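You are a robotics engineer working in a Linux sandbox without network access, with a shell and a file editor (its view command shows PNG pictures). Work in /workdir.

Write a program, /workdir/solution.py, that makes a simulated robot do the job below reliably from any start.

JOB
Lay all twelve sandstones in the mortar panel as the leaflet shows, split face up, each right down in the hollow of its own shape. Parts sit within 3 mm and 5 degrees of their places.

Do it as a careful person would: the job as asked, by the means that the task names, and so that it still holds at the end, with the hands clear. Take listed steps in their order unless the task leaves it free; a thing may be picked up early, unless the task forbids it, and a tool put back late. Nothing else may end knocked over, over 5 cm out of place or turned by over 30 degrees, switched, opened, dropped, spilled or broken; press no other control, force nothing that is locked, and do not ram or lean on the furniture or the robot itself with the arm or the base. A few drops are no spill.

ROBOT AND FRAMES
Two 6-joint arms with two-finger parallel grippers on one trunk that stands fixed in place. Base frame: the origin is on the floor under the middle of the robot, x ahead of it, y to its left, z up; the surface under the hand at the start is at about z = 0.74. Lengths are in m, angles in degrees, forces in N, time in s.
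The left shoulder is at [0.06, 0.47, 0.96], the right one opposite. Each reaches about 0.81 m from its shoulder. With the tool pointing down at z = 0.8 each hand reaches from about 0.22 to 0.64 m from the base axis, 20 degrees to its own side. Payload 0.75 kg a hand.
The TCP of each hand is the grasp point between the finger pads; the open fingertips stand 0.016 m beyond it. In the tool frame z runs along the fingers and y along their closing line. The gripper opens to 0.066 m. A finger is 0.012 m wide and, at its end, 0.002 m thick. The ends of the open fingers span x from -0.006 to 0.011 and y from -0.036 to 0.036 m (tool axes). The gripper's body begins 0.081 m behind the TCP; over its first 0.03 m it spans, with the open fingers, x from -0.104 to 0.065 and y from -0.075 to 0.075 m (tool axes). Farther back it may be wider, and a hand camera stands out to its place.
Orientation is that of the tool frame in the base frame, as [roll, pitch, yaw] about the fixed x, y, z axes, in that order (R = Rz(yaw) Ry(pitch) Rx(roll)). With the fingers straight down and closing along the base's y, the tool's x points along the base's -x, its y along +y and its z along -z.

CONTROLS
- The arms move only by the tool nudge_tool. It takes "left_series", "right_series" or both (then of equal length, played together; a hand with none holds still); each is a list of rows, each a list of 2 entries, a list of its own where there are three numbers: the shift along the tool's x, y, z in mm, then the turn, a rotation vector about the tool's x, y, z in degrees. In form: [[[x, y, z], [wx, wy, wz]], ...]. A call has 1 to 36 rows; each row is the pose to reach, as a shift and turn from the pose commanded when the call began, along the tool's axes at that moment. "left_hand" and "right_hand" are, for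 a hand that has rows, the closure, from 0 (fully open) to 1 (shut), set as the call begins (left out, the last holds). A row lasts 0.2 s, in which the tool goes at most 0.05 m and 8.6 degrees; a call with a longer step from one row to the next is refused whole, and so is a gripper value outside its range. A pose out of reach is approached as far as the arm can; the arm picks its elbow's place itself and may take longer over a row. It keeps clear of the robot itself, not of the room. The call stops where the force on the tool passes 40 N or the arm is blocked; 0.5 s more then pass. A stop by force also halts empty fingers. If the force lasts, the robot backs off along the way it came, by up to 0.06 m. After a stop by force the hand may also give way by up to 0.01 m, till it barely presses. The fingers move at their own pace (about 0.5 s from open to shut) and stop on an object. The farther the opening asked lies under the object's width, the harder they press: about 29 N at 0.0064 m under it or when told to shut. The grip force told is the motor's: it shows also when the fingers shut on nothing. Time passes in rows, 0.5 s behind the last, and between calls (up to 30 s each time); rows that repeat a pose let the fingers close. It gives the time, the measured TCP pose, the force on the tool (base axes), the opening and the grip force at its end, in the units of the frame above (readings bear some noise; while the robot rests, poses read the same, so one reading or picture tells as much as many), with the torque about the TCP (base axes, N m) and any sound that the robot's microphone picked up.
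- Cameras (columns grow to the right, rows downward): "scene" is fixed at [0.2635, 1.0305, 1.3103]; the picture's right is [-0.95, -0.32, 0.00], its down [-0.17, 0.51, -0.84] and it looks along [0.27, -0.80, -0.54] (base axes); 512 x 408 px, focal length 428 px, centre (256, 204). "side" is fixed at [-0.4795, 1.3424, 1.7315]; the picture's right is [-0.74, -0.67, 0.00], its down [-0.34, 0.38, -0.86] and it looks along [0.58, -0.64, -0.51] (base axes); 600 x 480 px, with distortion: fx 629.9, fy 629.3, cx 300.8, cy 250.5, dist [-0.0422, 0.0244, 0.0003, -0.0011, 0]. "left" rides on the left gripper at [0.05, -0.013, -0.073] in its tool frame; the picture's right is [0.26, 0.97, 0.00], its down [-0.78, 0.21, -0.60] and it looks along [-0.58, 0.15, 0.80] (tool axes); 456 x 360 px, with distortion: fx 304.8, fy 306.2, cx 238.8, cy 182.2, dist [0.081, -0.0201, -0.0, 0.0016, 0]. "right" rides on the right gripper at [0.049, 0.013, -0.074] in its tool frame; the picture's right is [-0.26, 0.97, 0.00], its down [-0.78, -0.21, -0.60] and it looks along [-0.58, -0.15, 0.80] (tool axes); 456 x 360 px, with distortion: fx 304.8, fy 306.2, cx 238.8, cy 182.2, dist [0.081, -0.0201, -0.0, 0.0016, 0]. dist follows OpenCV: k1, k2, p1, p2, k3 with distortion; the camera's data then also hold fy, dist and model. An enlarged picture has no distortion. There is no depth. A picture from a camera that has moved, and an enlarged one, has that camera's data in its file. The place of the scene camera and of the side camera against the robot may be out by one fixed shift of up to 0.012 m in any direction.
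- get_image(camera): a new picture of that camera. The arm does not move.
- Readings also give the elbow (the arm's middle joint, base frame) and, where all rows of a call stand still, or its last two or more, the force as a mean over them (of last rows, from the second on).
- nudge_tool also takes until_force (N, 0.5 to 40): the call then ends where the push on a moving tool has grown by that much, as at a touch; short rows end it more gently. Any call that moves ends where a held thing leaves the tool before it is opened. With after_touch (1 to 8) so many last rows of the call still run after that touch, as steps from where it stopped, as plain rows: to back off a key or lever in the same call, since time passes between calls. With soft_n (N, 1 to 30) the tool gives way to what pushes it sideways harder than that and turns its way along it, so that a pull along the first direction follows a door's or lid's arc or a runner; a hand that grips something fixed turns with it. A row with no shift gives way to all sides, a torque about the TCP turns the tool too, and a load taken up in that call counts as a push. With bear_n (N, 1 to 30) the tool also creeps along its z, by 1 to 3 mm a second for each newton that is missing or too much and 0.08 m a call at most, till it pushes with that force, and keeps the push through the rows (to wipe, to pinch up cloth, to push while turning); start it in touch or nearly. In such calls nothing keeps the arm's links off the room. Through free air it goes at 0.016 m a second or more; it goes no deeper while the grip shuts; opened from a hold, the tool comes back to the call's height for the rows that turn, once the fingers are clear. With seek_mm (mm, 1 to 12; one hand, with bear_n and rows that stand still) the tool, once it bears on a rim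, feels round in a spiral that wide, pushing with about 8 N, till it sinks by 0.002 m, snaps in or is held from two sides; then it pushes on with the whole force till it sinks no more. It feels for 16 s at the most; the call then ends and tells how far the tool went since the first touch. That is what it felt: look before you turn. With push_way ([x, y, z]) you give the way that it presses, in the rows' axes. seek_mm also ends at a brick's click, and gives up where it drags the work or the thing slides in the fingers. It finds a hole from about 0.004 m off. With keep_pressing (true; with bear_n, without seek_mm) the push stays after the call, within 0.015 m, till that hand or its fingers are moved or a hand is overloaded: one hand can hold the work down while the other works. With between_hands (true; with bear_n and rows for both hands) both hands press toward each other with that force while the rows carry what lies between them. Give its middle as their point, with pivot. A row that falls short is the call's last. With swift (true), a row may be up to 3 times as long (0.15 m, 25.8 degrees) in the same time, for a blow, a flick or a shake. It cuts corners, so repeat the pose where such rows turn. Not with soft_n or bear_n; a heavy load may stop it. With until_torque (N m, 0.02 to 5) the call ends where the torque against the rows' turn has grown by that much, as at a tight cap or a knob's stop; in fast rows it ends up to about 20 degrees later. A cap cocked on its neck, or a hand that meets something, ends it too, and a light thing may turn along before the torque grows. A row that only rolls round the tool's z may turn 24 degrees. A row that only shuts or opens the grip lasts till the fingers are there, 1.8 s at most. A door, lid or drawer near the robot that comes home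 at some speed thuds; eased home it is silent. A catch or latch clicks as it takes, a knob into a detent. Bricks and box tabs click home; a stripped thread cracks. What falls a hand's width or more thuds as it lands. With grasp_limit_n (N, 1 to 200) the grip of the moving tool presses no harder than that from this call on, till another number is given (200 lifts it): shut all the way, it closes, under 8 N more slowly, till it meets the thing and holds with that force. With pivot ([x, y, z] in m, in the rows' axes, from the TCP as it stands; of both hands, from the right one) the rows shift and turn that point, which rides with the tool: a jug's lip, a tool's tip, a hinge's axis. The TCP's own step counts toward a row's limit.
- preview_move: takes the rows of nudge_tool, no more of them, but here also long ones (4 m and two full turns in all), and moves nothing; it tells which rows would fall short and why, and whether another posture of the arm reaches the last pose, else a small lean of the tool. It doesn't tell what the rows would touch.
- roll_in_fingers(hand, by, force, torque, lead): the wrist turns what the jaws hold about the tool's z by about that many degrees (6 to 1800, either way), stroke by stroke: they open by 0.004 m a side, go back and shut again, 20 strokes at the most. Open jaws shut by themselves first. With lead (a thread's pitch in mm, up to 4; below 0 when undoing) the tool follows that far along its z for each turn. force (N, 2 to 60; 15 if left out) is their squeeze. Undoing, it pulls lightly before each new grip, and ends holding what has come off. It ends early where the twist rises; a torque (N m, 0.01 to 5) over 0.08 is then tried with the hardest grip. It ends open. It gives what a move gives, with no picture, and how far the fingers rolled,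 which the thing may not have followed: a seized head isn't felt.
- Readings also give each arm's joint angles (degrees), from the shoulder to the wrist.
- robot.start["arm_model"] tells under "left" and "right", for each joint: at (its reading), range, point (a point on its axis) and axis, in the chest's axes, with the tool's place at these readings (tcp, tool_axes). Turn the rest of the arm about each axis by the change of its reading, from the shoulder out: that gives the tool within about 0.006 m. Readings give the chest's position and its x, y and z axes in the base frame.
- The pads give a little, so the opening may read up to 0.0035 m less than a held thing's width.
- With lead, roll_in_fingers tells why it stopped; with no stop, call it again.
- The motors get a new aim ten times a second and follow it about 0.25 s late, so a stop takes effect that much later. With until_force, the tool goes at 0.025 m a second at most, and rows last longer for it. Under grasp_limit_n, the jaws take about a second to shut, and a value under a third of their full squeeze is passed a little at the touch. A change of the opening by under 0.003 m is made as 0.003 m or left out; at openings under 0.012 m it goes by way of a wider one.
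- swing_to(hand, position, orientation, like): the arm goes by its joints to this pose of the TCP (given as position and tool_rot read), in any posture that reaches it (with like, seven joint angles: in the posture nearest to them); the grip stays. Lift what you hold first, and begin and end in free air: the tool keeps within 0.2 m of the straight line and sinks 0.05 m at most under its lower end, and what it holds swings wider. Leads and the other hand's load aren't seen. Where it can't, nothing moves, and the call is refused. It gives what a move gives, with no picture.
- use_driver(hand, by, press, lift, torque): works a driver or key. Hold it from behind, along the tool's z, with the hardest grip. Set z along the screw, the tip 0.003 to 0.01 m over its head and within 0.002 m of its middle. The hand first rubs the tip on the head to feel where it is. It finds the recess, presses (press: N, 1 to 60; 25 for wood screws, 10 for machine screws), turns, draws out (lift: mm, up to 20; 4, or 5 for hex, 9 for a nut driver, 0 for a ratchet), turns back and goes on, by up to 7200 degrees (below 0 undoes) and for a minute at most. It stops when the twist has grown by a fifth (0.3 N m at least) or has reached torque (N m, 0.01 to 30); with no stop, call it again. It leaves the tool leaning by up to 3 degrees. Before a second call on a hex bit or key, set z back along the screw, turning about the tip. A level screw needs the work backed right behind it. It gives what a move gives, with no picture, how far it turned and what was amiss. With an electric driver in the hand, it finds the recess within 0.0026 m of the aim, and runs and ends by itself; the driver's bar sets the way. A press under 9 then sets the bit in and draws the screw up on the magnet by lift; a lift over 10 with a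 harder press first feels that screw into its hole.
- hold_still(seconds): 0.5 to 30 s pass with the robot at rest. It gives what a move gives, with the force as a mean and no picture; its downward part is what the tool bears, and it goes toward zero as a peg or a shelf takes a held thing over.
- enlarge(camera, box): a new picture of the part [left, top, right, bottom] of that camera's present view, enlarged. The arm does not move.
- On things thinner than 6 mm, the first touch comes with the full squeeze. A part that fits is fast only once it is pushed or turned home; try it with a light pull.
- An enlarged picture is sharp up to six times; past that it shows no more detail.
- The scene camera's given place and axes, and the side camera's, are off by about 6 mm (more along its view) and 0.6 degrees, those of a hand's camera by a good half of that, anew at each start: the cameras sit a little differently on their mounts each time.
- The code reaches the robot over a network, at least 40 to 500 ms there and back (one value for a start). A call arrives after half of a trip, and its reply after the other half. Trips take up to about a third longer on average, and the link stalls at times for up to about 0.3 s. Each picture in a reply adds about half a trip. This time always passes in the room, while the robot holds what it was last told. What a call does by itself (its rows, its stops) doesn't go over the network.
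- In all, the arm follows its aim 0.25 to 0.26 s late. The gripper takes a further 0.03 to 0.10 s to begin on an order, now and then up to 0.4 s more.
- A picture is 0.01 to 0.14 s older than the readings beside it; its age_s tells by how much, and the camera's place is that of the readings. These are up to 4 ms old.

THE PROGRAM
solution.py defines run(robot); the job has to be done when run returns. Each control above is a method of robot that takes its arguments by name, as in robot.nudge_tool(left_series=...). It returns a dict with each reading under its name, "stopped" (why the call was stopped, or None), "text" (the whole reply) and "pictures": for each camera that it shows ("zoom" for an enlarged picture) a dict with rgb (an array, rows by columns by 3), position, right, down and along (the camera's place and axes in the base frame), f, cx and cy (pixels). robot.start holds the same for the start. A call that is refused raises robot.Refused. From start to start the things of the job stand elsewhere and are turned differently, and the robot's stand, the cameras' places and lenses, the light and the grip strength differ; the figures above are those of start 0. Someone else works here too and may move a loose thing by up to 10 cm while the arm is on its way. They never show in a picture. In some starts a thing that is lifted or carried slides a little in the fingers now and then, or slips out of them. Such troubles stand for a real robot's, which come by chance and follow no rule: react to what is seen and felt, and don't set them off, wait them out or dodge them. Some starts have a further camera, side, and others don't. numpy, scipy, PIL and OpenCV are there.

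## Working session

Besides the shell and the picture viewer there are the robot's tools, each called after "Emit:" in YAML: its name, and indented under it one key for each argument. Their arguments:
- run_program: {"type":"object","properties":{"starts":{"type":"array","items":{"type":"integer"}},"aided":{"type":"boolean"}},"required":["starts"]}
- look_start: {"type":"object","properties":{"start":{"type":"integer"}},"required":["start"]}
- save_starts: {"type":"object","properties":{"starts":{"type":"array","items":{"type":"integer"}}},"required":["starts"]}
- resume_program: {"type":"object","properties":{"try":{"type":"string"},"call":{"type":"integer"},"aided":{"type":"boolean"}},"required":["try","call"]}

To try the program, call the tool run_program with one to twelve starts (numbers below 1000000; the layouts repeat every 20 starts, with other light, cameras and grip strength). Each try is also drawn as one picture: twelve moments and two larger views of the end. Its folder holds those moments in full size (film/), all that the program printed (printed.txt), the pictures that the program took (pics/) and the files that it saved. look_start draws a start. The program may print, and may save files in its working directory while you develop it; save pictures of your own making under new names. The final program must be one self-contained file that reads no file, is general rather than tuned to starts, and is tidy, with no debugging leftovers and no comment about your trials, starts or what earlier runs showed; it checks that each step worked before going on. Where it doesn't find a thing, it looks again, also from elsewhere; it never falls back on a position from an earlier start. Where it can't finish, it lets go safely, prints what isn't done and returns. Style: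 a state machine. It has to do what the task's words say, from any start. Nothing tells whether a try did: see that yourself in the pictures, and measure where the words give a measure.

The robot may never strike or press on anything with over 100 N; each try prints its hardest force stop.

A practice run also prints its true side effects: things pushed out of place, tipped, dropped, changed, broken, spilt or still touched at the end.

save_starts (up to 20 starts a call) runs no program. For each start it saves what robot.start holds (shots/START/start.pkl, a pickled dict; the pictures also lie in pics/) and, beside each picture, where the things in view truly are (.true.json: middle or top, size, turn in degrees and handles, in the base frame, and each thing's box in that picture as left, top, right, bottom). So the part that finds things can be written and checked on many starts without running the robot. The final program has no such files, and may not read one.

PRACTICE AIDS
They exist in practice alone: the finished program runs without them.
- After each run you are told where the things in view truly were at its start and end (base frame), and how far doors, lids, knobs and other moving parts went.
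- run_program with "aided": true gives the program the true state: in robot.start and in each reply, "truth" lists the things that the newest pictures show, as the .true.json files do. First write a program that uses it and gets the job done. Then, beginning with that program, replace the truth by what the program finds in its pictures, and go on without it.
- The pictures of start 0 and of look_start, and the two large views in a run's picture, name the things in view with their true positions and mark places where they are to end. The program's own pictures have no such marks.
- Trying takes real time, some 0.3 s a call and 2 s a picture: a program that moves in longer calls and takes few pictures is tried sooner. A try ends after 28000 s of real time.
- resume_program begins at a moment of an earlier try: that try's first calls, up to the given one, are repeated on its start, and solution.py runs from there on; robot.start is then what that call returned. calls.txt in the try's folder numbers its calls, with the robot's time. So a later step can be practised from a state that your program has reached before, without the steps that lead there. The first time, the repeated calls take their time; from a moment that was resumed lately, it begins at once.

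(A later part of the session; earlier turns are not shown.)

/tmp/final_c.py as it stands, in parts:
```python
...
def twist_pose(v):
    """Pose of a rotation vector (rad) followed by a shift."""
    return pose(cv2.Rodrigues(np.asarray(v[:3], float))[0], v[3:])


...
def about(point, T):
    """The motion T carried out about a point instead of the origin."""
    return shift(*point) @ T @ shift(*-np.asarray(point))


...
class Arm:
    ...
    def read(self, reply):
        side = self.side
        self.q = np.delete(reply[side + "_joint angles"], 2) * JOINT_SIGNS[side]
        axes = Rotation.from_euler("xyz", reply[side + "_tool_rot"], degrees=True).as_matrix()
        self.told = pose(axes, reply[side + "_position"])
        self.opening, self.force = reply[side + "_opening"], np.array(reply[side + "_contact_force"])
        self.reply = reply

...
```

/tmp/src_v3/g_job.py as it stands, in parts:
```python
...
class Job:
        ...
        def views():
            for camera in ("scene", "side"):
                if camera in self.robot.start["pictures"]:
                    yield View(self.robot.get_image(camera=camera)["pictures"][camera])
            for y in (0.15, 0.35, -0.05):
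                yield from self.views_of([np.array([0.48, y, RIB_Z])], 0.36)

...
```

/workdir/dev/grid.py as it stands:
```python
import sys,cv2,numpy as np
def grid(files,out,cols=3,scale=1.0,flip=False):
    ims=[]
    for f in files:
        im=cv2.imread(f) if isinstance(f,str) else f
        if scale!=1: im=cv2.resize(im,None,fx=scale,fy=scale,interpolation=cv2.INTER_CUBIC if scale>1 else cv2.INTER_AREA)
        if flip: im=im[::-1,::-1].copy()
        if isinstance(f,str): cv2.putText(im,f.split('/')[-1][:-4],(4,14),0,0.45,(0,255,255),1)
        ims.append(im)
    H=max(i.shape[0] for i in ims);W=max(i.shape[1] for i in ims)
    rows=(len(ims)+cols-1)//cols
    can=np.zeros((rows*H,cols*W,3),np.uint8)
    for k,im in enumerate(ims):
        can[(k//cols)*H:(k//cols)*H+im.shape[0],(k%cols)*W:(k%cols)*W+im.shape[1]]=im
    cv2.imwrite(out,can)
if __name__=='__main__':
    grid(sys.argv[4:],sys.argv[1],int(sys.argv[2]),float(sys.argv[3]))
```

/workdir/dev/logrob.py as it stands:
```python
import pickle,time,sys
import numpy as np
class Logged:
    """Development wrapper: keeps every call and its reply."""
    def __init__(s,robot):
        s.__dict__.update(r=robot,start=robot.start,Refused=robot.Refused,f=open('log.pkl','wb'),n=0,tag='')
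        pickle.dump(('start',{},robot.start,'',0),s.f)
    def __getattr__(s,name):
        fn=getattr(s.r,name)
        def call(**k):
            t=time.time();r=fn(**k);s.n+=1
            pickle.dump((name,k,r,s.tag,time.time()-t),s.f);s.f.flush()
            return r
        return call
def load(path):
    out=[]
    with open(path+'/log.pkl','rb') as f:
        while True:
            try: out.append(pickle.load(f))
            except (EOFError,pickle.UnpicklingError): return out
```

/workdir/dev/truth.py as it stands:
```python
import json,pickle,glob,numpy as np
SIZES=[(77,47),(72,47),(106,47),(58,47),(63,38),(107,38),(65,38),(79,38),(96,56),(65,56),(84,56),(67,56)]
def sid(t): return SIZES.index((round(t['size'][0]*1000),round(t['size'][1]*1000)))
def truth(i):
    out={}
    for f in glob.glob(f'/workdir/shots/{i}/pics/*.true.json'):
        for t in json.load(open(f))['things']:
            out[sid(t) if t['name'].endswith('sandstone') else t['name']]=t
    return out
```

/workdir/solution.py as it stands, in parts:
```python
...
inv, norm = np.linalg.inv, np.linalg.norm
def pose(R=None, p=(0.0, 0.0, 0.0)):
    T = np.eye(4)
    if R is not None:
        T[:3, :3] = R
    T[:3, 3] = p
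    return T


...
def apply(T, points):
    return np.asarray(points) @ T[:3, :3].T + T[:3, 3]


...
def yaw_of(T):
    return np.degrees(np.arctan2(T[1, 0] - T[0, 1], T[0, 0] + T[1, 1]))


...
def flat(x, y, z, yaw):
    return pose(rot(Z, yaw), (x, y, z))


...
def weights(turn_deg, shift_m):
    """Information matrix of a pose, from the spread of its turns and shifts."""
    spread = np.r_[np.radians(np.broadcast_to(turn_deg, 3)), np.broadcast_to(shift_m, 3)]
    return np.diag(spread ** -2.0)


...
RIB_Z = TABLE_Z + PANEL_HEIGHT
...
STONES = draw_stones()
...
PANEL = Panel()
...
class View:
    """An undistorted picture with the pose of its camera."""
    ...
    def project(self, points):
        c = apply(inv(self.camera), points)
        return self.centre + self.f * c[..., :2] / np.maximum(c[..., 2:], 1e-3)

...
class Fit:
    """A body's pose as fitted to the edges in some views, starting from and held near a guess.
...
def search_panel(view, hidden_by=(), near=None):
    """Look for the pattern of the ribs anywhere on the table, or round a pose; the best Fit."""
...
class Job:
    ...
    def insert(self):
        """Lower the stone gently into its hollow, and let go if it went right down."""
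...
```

View /workdir/runs/041_start96/film.png

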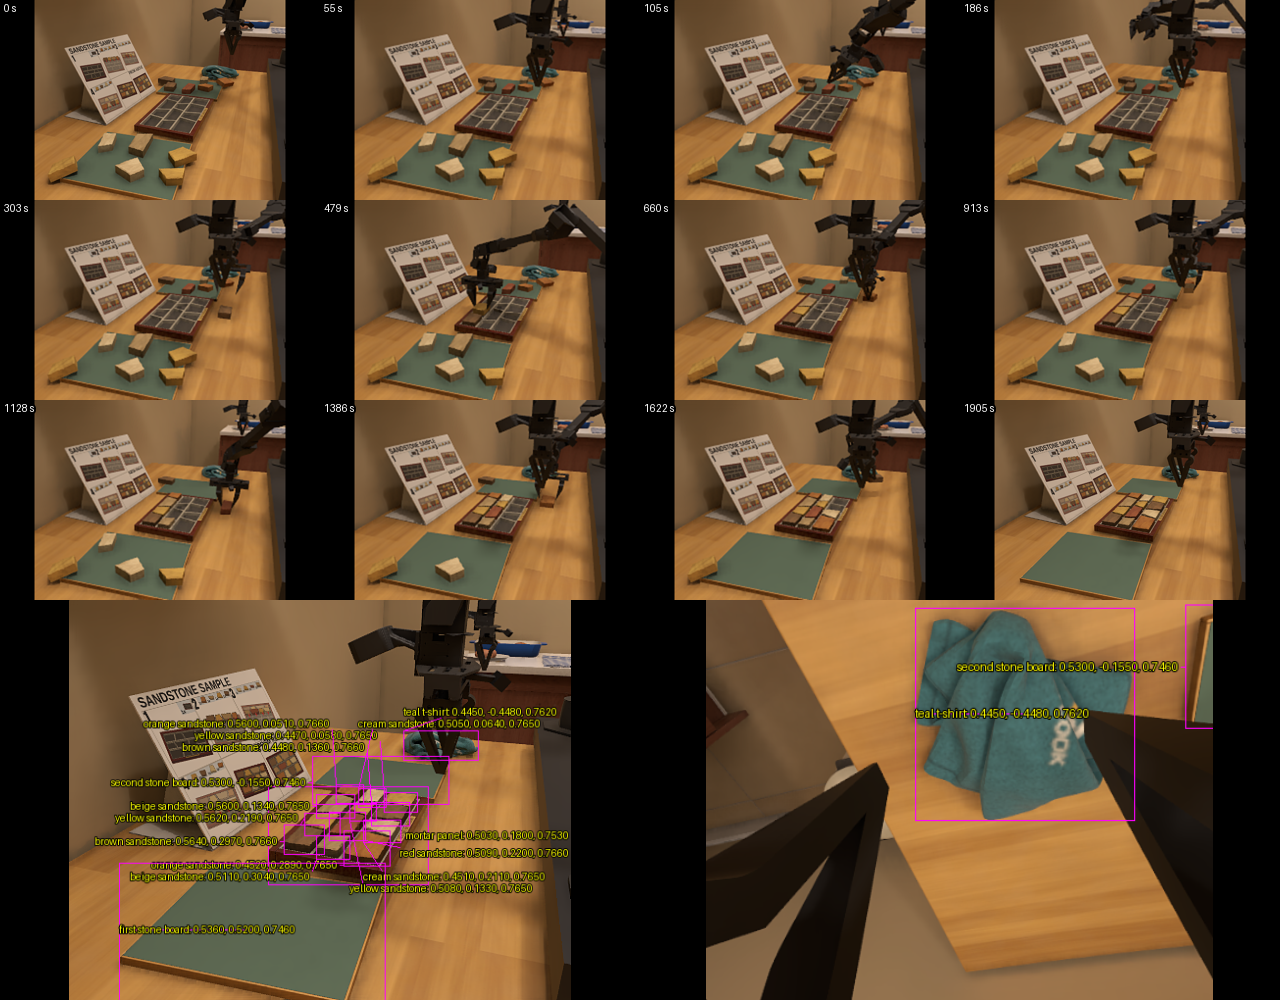

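```bash
cd /workdir; ls shots | tr '\n' ' '; ls shots/16 shots/16/pics; python - <<'E'
import json,glob
for s in (16,18):
    for f in sorted(glob.glob(f'shots/{s}/**/*.true.json',recursive=True))[:1]:
        d=json.load(open(f)); 
        print(f, json.dumps(d)[:900])
E
grep -h "panel at" runs/*_start{16,36,56,76,18,38,58,78}/notes.txt 2>/dev/null
```

```text
0 1 10 11 12 13 14 15 16 17 18 19 2 200 201 202 203 204 205 206 207 208 209 210 211 212 213 214 215 216 217 218 219 3 4 5 6 7 8 9 shots/16:
pics
start.pkl

shots/16/pics:
000_left.json
000_left.png
000_left.true.json
000_right.json
000_right.png
000_right.true.json
000_scene.json
000_scene.png
000_scene.true.json
000_side.json
000_side.png
000_side.true.json
shots/16/pics/000_left.true.json {"time_s": 0.0, "things": [{"name": "mortar panel", "centre": [0.503, 0.18, 0.753], "size": [0.352, 0.205, 0.026], "yaw": -92.0, "tilt": 0, "foot_top_z": [0.74, 0.766], "box": [82, 38, 381, 247]}, {"name": "orange sandstone", "centre": [0.384, -0.262, 0.764], "size": [0.096, 0.056, 0.024], "yaw": 65.0, "tilt": 15, "foot_top_z": [0.74, 0.787]}, {"name": "cream sandstone", "centre": [0.51, 0.58, 0.764], "size": [0.065, 0.056, 0.025], "yaw": 55.0, "tilt": 0, "foot_top_z": [0.752, 0.777]}, {"name": "brown sandstone", "centre": [0.669, -0.187, 0.765], "size": [0.084, 0.056, 0.026], "yaw": -12.0, "tilt": 0, "foot_top_z": [0.752, 0.778]}, {"name": "yellow sandstone", "centre": [0.679, 0.631, 0.762], "size": [0.067, 0.056, 0.024], "yaw": -138.0, "tilt": 18, "foot_top_z": [0.737, 0.787], "box": [421, 289, 447, 313]}, {"name": "beige sandstone", "centre": [0.489, -0.256, 0.764], "size": [0.063, 0.
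shots/18/pics/000_left.true.json {"time_s": 0.0, "things": [{"name": "mortar panel", "centre": [0.457, 0.282, 0.753], "size": [0.352, 0.205, 0.026], "yaw": -30.0, "tilt": 0, "foot_top_z": [0.74, 0.766], "box": [88, -12, 484, 231]}, {"name": "orange sandstone", "centre": [0.41, -0.149, 0.764], "size": [0.096, 0.056, 0.024], "yaw": 84.0, "tilt": 0, "foot_top_z": [0.752, 0.776]}, {"name": "cream sandstone", "centre": [0.521, 0.705, 0.764], "size": [0.065, 0.056, 0.025], "yaw": 87.0, "tilt": 0, "foot_top_z": [0.752, 0.777]}, {"name": "brown sandstone", "centre": [0.66, -0.174, 0.765], "size": [0.084, 0.056, 0.026], "yaw": -74.0, "tilt": 0, "foot_top_z": [0.752, 0.778]}, {"name": "yellow sandstone", "centre": [0.635, 0.748, 0.764], "size": [0.067, 0.056, 0.024], "yaw": 160.0, "tilt": 0, "foot_top_z": [0.752, 0.776]}, {"name": "beige sandstone", "centre": [0.496, -0.158, 0.764], "size": [0.063, 0.038, 0.025], "yaw": 91.0, "ti
   panel at [509.7 174.1 766. ] -92.25016061889829
   panel at [509.  174.7 766. ] -92.27477125515902
   panel at [509.5 174.3 766. ] -92.32693603620176
   panel at [458.3 280.2 766. ] -30.163192172487186
   panel at [458.2 279.9 766. ] -30.266209874145133
   panel at [458.4 279.8 766. ] -30.227996842315417
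   panel at [458.2 280.8 766. ] -30.097988949918022
   panel at [457.9 280.3 766. ] -30.028663571359495
```

```bash
cd /workdir; ls runs/041_start98/pics | tail -8; cat dev/calls.py; tail -5 runs/041_start98/calls.txt | cut -c1-200
```

```text
687_zoom.json
687_zoom.png
689_zoom.json
689_zoom.png
691_zoom.json
691_zoom.png
693_zoom.json
693_zoom.png
import sys,glob,json,cv2,numpy as np,os
# calls.py RUN first_call last_call [out]: sheet of the program's own pictures, with call, time and camera place
run,a,b=sys.argv[1],int(sys.argv[2]),int(sys.argv[3]); out=sys.argv[4] if len(sys.argv)>4 else 'calls'
calls=[l.split() for l in open(f'runs/{run}/calls.txt')]; en=[c for c in calls if c[3]=='enlarge']
pics=sorted(glob.glob(f'runs/{run}/pics/*_zoom.png'),key=lambda p:int(os.path.basename(p).split('_')[0]))
print(len(en),len(pics)); tiles=[]
for c,p in zip(en,pics):
    if a<=int(c[0])<=b:
        j=json.load(open(p[:-4]+'.json')); im=cv2.resize(cv2.imread(p),(400,316),interpolation=cv2.INTER_AREA)
        pos=np.round(np.array(j['position'])*1000).astype(int)
        cv2.putText(im,f'{c[0]} {c[1]}s {pos}',(3,14),0,0.5,(0,0,0),3); cv2.putText(im,f'{c[0]} {c[1]}s {pos}',(3,14),0,0.5,(0,255,255),1); tiles.append(im)
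while len(tiles)%4: tiles.append(np.zeros_like(tiles[0]))
cv2.imwrite(f'view/{out}.png',np.vstack([np.hstack(tiles[i:i+4]) for i in range(0,len(tiles),4)]))
631 1578.7 s nudge_tool
632 1579.0 s enlarge
633 1584.1 s nudge_tool
634 1584.3 s enlarge
635 1588.6 s nudge_tool
```

```bash
cd /workdir; sed -n 1,60p dev/lib.py; sed -n '/^class View/,/def shows/p' solution.py; cat runs/041_start98/pics/693_zoom.json
```

```text
import glob
for _f in sorted(glob.glob("/workdir/src/*.py"))+["/workdir/dev/dbg.py"]: exec(compile(open(_f).read(),_f,"exec"))
import sys; sys.path.insert(0,'/workdir/dev')
from logrob import load
from truth import truth,sid
from grid import grid
np.set_printoptions(suppress=True,linewidth=200,precision=2)
def told_tool(r,side): return pose(Rotation.from_euler('xyz',r[side+'_tool_rot'],degrees=True).as_matrix(),r[side+'_position'])
def drawfit(im,view,body,T,col=(0,255,0)):
    for u in view.project(apply(T,body.edges.points)):
        if abs(u).max()<1e4: cv2.circle(im,(int(u[0]*16),int(u[1]*16)),10,col,-1,cv2.LINE_AA,4)
    return im
def drawsupport(im,fit,k=0):
    o=0
    for i,s in enumerate(fit.searches):
        if i==k:
            for u,w in zip(s.view.project(apply(fit.pose_in(s.view),s.points)),fit.supports[o:o+s.count]):
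                cv2.circle(im,(int(u[0]*16),int(u[1]*16)),16,(0,int(255*min(1,w*1.3)),int(255*(1-w))),-1,cv2.LINE_AA,4)
        o+=s.count
    return im
import pickle
def keeps(d): return pickle.load(open(f'/workdir/runs/{d}/keep.pkl','rb'))
def mkview(d):
    v=View.__new__(View);v.rgb=d['rgb'];v.log=np.log(v.rgb.astype(np.float32)+12);v.f=d['f'];v.centre=d['centre'];v.camera=d['camera'];v.told=d['told'];v.clear=np.ones(v.rgb.shape[:2],np.uint8);v.d=d;return v
def bright(rgb,g=.7): return np.uint8(255*(rgb[...,::-1]/255.)**g).copy()
def mm(T): t=pose_twist(T);return np.r_[np.degrees(t[:3]),t[3:]*1000]
def label(im,t): cv2.putText(im,str(t),(4,14),0,0.5,(0,255,255),1);return im
import re
class _A: pass
def load_views(run):
    out={}
    with open(f'/workdir/runs/{run}/views.pkl','rb') as F:
        while True:
            try: d=pickle.load(F)
            except Exception: break
            out[d['n']]=d
    return out
def asview(d):
    v=View.__new__(View); v.__dict__.update(d); v.rgb=cv2.imdecode(d['rgb'],1); v.clear=cv2.imdecode(d['clear'],0)
    v.log=np.log(v.rgb.astype(np.float32)+12.); return v
def nums(s): return np.array([float(x) for x in re.findall(r'-?\d+\.?\d*(?:e-?\d+)?',s)])
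def from_mm(v): return twist_pose(np.r_[np.radians(v[:3]),np.array(v[3:])/1000])
def states(run):
    out=[]
    for l in open(f'/workdir/runs/{run}/notes.txt'):
        if l.startswith('--'):
            p=l.split(); out.append(dict(name=p[1],k=int(p[2]) if p[2].isdigit() else None,views=[],lines=[],t=int(p[-1][2:])))
        elif l.startswith('     v'): out[-1]['views'].append(int(l.split()[0][1:]))
        else: out[-1]['lines'].append(l.strip())
    return out
def snap(run,t,name=None):
    best=None
    with open(f'/workdir/runs/{run}/snaps.pkl','rb') as F:
        while True:
            try: s=pickle.load(F)
            except EOFError: break
            if name in(None,s[1]) and (best is None or abs(s[2]-t)<abs(best[2]-t)): best=s
            if best is not None and s[2]>t+abs(best[2]-t): break
    return restore(None,best[3])
class View:
    """An undistorted picture with the pose of its camera."""

    def __init__(self, picture):
        self.rgb = np.asarray(picture["rgb"])
        self.log = np.log(self.rgb.astype(np.float32) + 12.0)
        self.f = float(picture["f"])
        self.centre = np.array([picture["cx"], picture["cy"]], float)
        axes = np.c_[picture["right"], picture["down"], picture["along"]]
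        self.told = pose(Rotation.from_matrix(axes).as_matrix(), picture["position"])
        self.camera = self.told
        self.clear = np.ones(self.rgb.shape[:2], np.uint8)

    @property
    def eye(self):
        return self.camera[:3, 3]

    def grain(self):
        """How strong an edge the picture's noise usually feigns."""
        slope = cv2.Sobel(cv2.GaussianBlur(self.log, (0, 0), 0.7, sigmaY=2.0), cv2.CV_32F, 1, 0, ksize=1, scale=1.25)
        return float(np.median(colour_change(slope - cv2.GaussianBlur(slope, (0, 0), 3.5))))

    def project(self, points):
        c = apply(inv(self.camera), points)
        return self.centre + self.f * c[..., :2] / np.maximum(c[..., 2:], 1e-3)

    def sample(self, image, pixels):
        pixels = np.float32(pixels)
        grid = pixels.reshape(-1, pixels.shape[-2], 2)
        values = cv2.remap(image, grid, None, cv2.INTER_LINEAR, borderMode=cv2.BORDER_REPLICATE)
        return values.reshape(pixels.shape[:-1] + image.shape[2:])

    def shows(self, pixels, border=2):
{"position": [0.4611, 0.1761, 1.0079], "right": [-0.5828, 0.8117, 0.04], "down": [0.7265, 0.4983, 0.4731], "along": [0.3642, 0.3047, -0.88], "f": 313.4, "cx": 237.1, "cy": 181.9, "age_s": 0.046}
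```

```bash
cd /workdir; cat > /tmp/measure.py <<'E'
import sys,glob,json,os
sys.path.insert(0,'/workdir')
from solution import *
np.set_printoptions(suppress=True,linewidth=200,precision=1)
run,px,py,pyaw,k=sys.argv[1],*map(float,sys.argv[2:5]),int(sys.argv[5])
P=flat(px/1e3,py/1e3,RIB_Z,pyaw)
pics=sorted(glob.glob(f'runs/{run}/pics/*_zoom.png'),key=lambda p:int(os.path.basename(p).split('_')[0]))[-6:]
laid=[(s,s.seat) for s in STONES]; views=[]
for p in pics:
    j=json.load(open(p[:-4]+'.json')); j['rgb']=cv2.imread(p)[...,::-1].copy(); v=View(j)
    v.clear[:]=(v.rgb.max(2)>30)
    f=search_panel(v,laid,near=P)
    for _ in range(2):
        f=Fit(PANEL,[v],f.pose,weights(6.0,0.03),(0.004,0.003,0.002),[(s,f.pose@T) for s,T in laid])
    print(os.path.basename(p),'panel support %.2f seen %d'%(f.support,f.seen))
    if f.support>0.55 and f.seen>50:
        v.camera=P@inv(f.pose)@v.camera; views.append(v)
out=[]
for i,s in enumerate(STONES):
    seat=P@s.seat
    f=Fit(s,views,seat,weights((0.5,0.5,4.0),(0.004,0.004,0.0007)),(0.006,0.004,0.002),[(PANEL,P)]+[(o,P@o.seat) for o in STONES if o is not s])
    e=inv(seat)@f.pose; d=1000*(apply(e,[0,0,s.height/2])-[0,0,s.height/2]); out.append(f)
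    print(i,'support %.2f'%f.support,d,'xy %.1f yaw %.1f'%(norm(d[:2]),yaw_of(e)),'<--' if i==k else '')
tiles=[]
for v in views:
    im=cv2.resize(np.uint8(255*(v.rgb[...,::-1]/255.)**.75),None,fx=1.4,fy=1.4,interpolation=cv2.INTER_CUBIC)
    s=STONES[k]; u=(v.project(apply(P@s.seat,s.top))+.5)*1.4-.5
    cv2.polylines(im,[np.int32(np.clip(u,-3000,3000)*16)],True,(0,255,0),1,cv2.LINE_AA,4); tiles.append(im)
tiles=tiles[-4:]
while len(tiles)<4: tiles.append(np.zeros_like(tiles[0]))
cv2.imwrite(f'view/end_{run}.png',np.vstack([np.hstack(tiles[:2]),np.hstack(tiles[2:])]))
E
python /tmp/measure.py 041_start98 457 282 -30 2; python /tmp/measure.py 041_start96 503 180 -92 11
```

```text
683_zoom.png panel support 0.64 seen 92
685_zoom.png panel support 0.38 seen 122
687_zoom.png panel support 0.80 seen 200
689_zoom.png panel support 0.55 seen 222
691_zoom.png panel support 0.73 seen 309
693_zoom.png panel support 0.71 seen 185
0 support 0.79 [-0.9 -0.3 -1.1] xy 1.0 yaw 0.3 
1 support 0.67 [ 0.6  0.2 -1. ] xy 0.6 yaw 1.1 
2 support 0.75 [-1.5  0.9 -0.9] xy 1.7 yaw 0.0 <--
3 support 0.56 [-0.9 -1.2 -0.6] xy 1.5 yaw -2.7 
4 support 0.74 [-1.3 -0.7 -1.4] xy 1.5 yaw -0.4 
5 support 0.84 [-0.6 -0.6 -1.2] xy 0.8 yaw 0.4 
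6 support 0.62 [-1.5  0.4 -1.1] xy 1.6 yaw -1.0 
7 support 0.64 [ 0.3  0.1 -0.1] xy 0.3 yaw 0.5 
8 support 0.73 [-1.3 -0.2 -1.6] xy 1.3 yaw 0.1 
9 support 0.68 [-0.3  1.3 -0.4] xy 1.4 yaw 1.8 
10 support 0.65 [-1.6  0.7 -1.8] xy 1.8 yaw -0.4 
11 support 0.65 [-0.1 -1.  -0.7] xy 1.0 yaw 0.5 
746_zoom.png panel support 0.32 seen 96
748_zoom.png panel support 0.34 seen 198
750_zoom.png panel support 0.38 seen 193
752_zoom.png panel support 0.53 seen 195
755_zoom.png panel support 0.81 seen 186
758_zoom.png panel support 0.49 seen 205
0 support 0.00 [0. 0. 0.] xy 0.0 yaw 0.0 
1 support 0.88 [ 1.4 -3.1 -0.1] xy 3.4 yaw 0.6 
2 support 0.67 [ 0.1 -2.3  0. ] xy 2.3 yaw 0.9 
3 support 0.90 [ 0.1 -0.5  0.2] xy 0.5 yaw -0.7 
4 support 0.00 [0. 0. 0.] xy 0.0 yaw 0.0 
5 support 0.88 [ 1.5 -1.4  0. ] xy 2.0 yaw -0.1 
6 support 0.88 [ 0.3 -0.2  0.1] xy 0.3 yaw 0.3 
7 support 0.78 [-0.6 -1.6  0.3] xy 1.7 yaw 0.5 
8 support 0.94 [ 2.2  0.2 -0. ] xy 2.3 yaw -0.6 
9 support 0.89 [0.6 0.8 0. ] xy 1.0 yaw 0.0 
10 support 0.89 [ 1.3 -0.1 -0.1] xy 1.3 yaw -0.0 
11 support 0.85 [-0.   0.3  0.1] xy 0.3 yaw -0.2 <--
```

```bash
cd /workdir; python - <<'E'
s=open('/tmp/measure.py').read()
s=s.replace("""    f=search_panel(v,laid,near=P)
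""","""    rng=np.random.default_rng(0); fs=[search_panel(v,laid,near=P)]
    for _ in range(60):
        G=about(v.eye,twist_pose(np.r_[np.radians(rng.normal(0,2.5,3)),rng.normal(0,0.004,3)]))@P
        fs.append(Fit(PANEL,[v],G,weights(4.0,0.02),(0.014,0.009,0.005,0.003),[(s,G@T) for s,T in laid]))
    f=max(fs,key=lambda f:f.support*min(f.seen,150))
""").replace("f.support>0.55","f.support>0.62")
open('/tmp/measure.py','w').write(s)
E
python /tmp/measure.py 041_start98 457 282 -30 2; python /tmp/measure.py 041_start96 503 180 -92 11
```

```text
683_zoom.png panel support 0.80 seen 90
685_zoom.png panel support 0.82 seen 111
687_zoom.png panel support 0.80 seen 200
689_zoom.png panel support 0.55 seen 222
691_zoom.png panel support 0.78 seen 266
693_zoom.png panel support 0.71 seen 185
0 support 0.85 [ 0.3 -0.4 -0.2] xy 0.5 yaw 0.2 
1 support 0.67 [ 1.1  0.1 -0.4] xy 1.1 yaw 0.7 
2 support 0.82 [-1.3  0.7 -0.6] xy 1.5 yaw 0.1 <--
3 support 0.76 [-0.5 -1.3 -0.8] xy 1.4 yaw -1.3 
4 support 0.88 [ 0.7 -0.5 -0. ] xy 0.8 yaw -0.4 
5 support 0.87 [-0.3 -0.5 -0.8] xy 0.6 yaw 0.3 
6 support 0.78 [-0.6  0.4 -0.4] xy 0.7 yaw 0.6 
7 support 0.83 [ 0.3 -0.2 -0.7] xy 0.3 yaw -0.0 
8 support 0.81 [ 0.1  0.  -0.5] xy 0.1 yaw -0.3 
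9 support 0.77 [-0.2  1.3 -0.4] xy 1.3 yaw 1.3 
10 support 0.80 [-1.   0.7 -1. ] xy 1.2 yaw 0.2 
11 support 0.87 [ 0.3 -1.1 -0.8] xy 1.1 yaw 0.1 
746_zoom.png panel support 0.78 seen 92
748_zoom.png panel support 0.87 seen 120
750_zoom.png panel support 0.84 seen 183
752_zoom.png panel support 0.79 seen 203
755_zoom.png panel support 0.81 seen 186
758_zoom.png panel support 0.80 seen 203
0 support 0.75 [-0.3 -0.8 -1.3] xy 0.8 yaw -0.1 
1 support 0.68 [ 0.4 -1.3 -1.2] xy 1.3 yaw 0.5 
2 support 0.80 [-0.6 -1.3 -1.1] xy 1.5 yaw 0.1 
3 support 0.77 [ 0.6  0.7 -1.1] xy 0.9 yaw -0.6 
4 support 0.75 [ 1.5 -0.1 -0.6] xy 1.5 yaw -0.6 
5 support 0.85 [ 0.5 -0.  -2.1] xy 0.5 yaw 0.1 
6 support 0.81 [ 0.2  1.2 -1.6] xy 1.2 yaw 0.0 
7 support 0.80 [-0.5 -0.5 -1.1] xy 0.8 yaw -0.3 
8 support 0.74 [ 1.3  0.6 -0.9] xy 1.4 yaw -0.5 
9 support 0.74 [-0.3  1.2 -0.9] xy 1.2 yaw -0.3 
10 support 0.80 [ 1.2  0.6 -2.2] xy 1.4 yaw -0.1 
11 support 0.87 [ 1.1  0.7 -0.8] xy 1.3 yaw -0.1 <--
```

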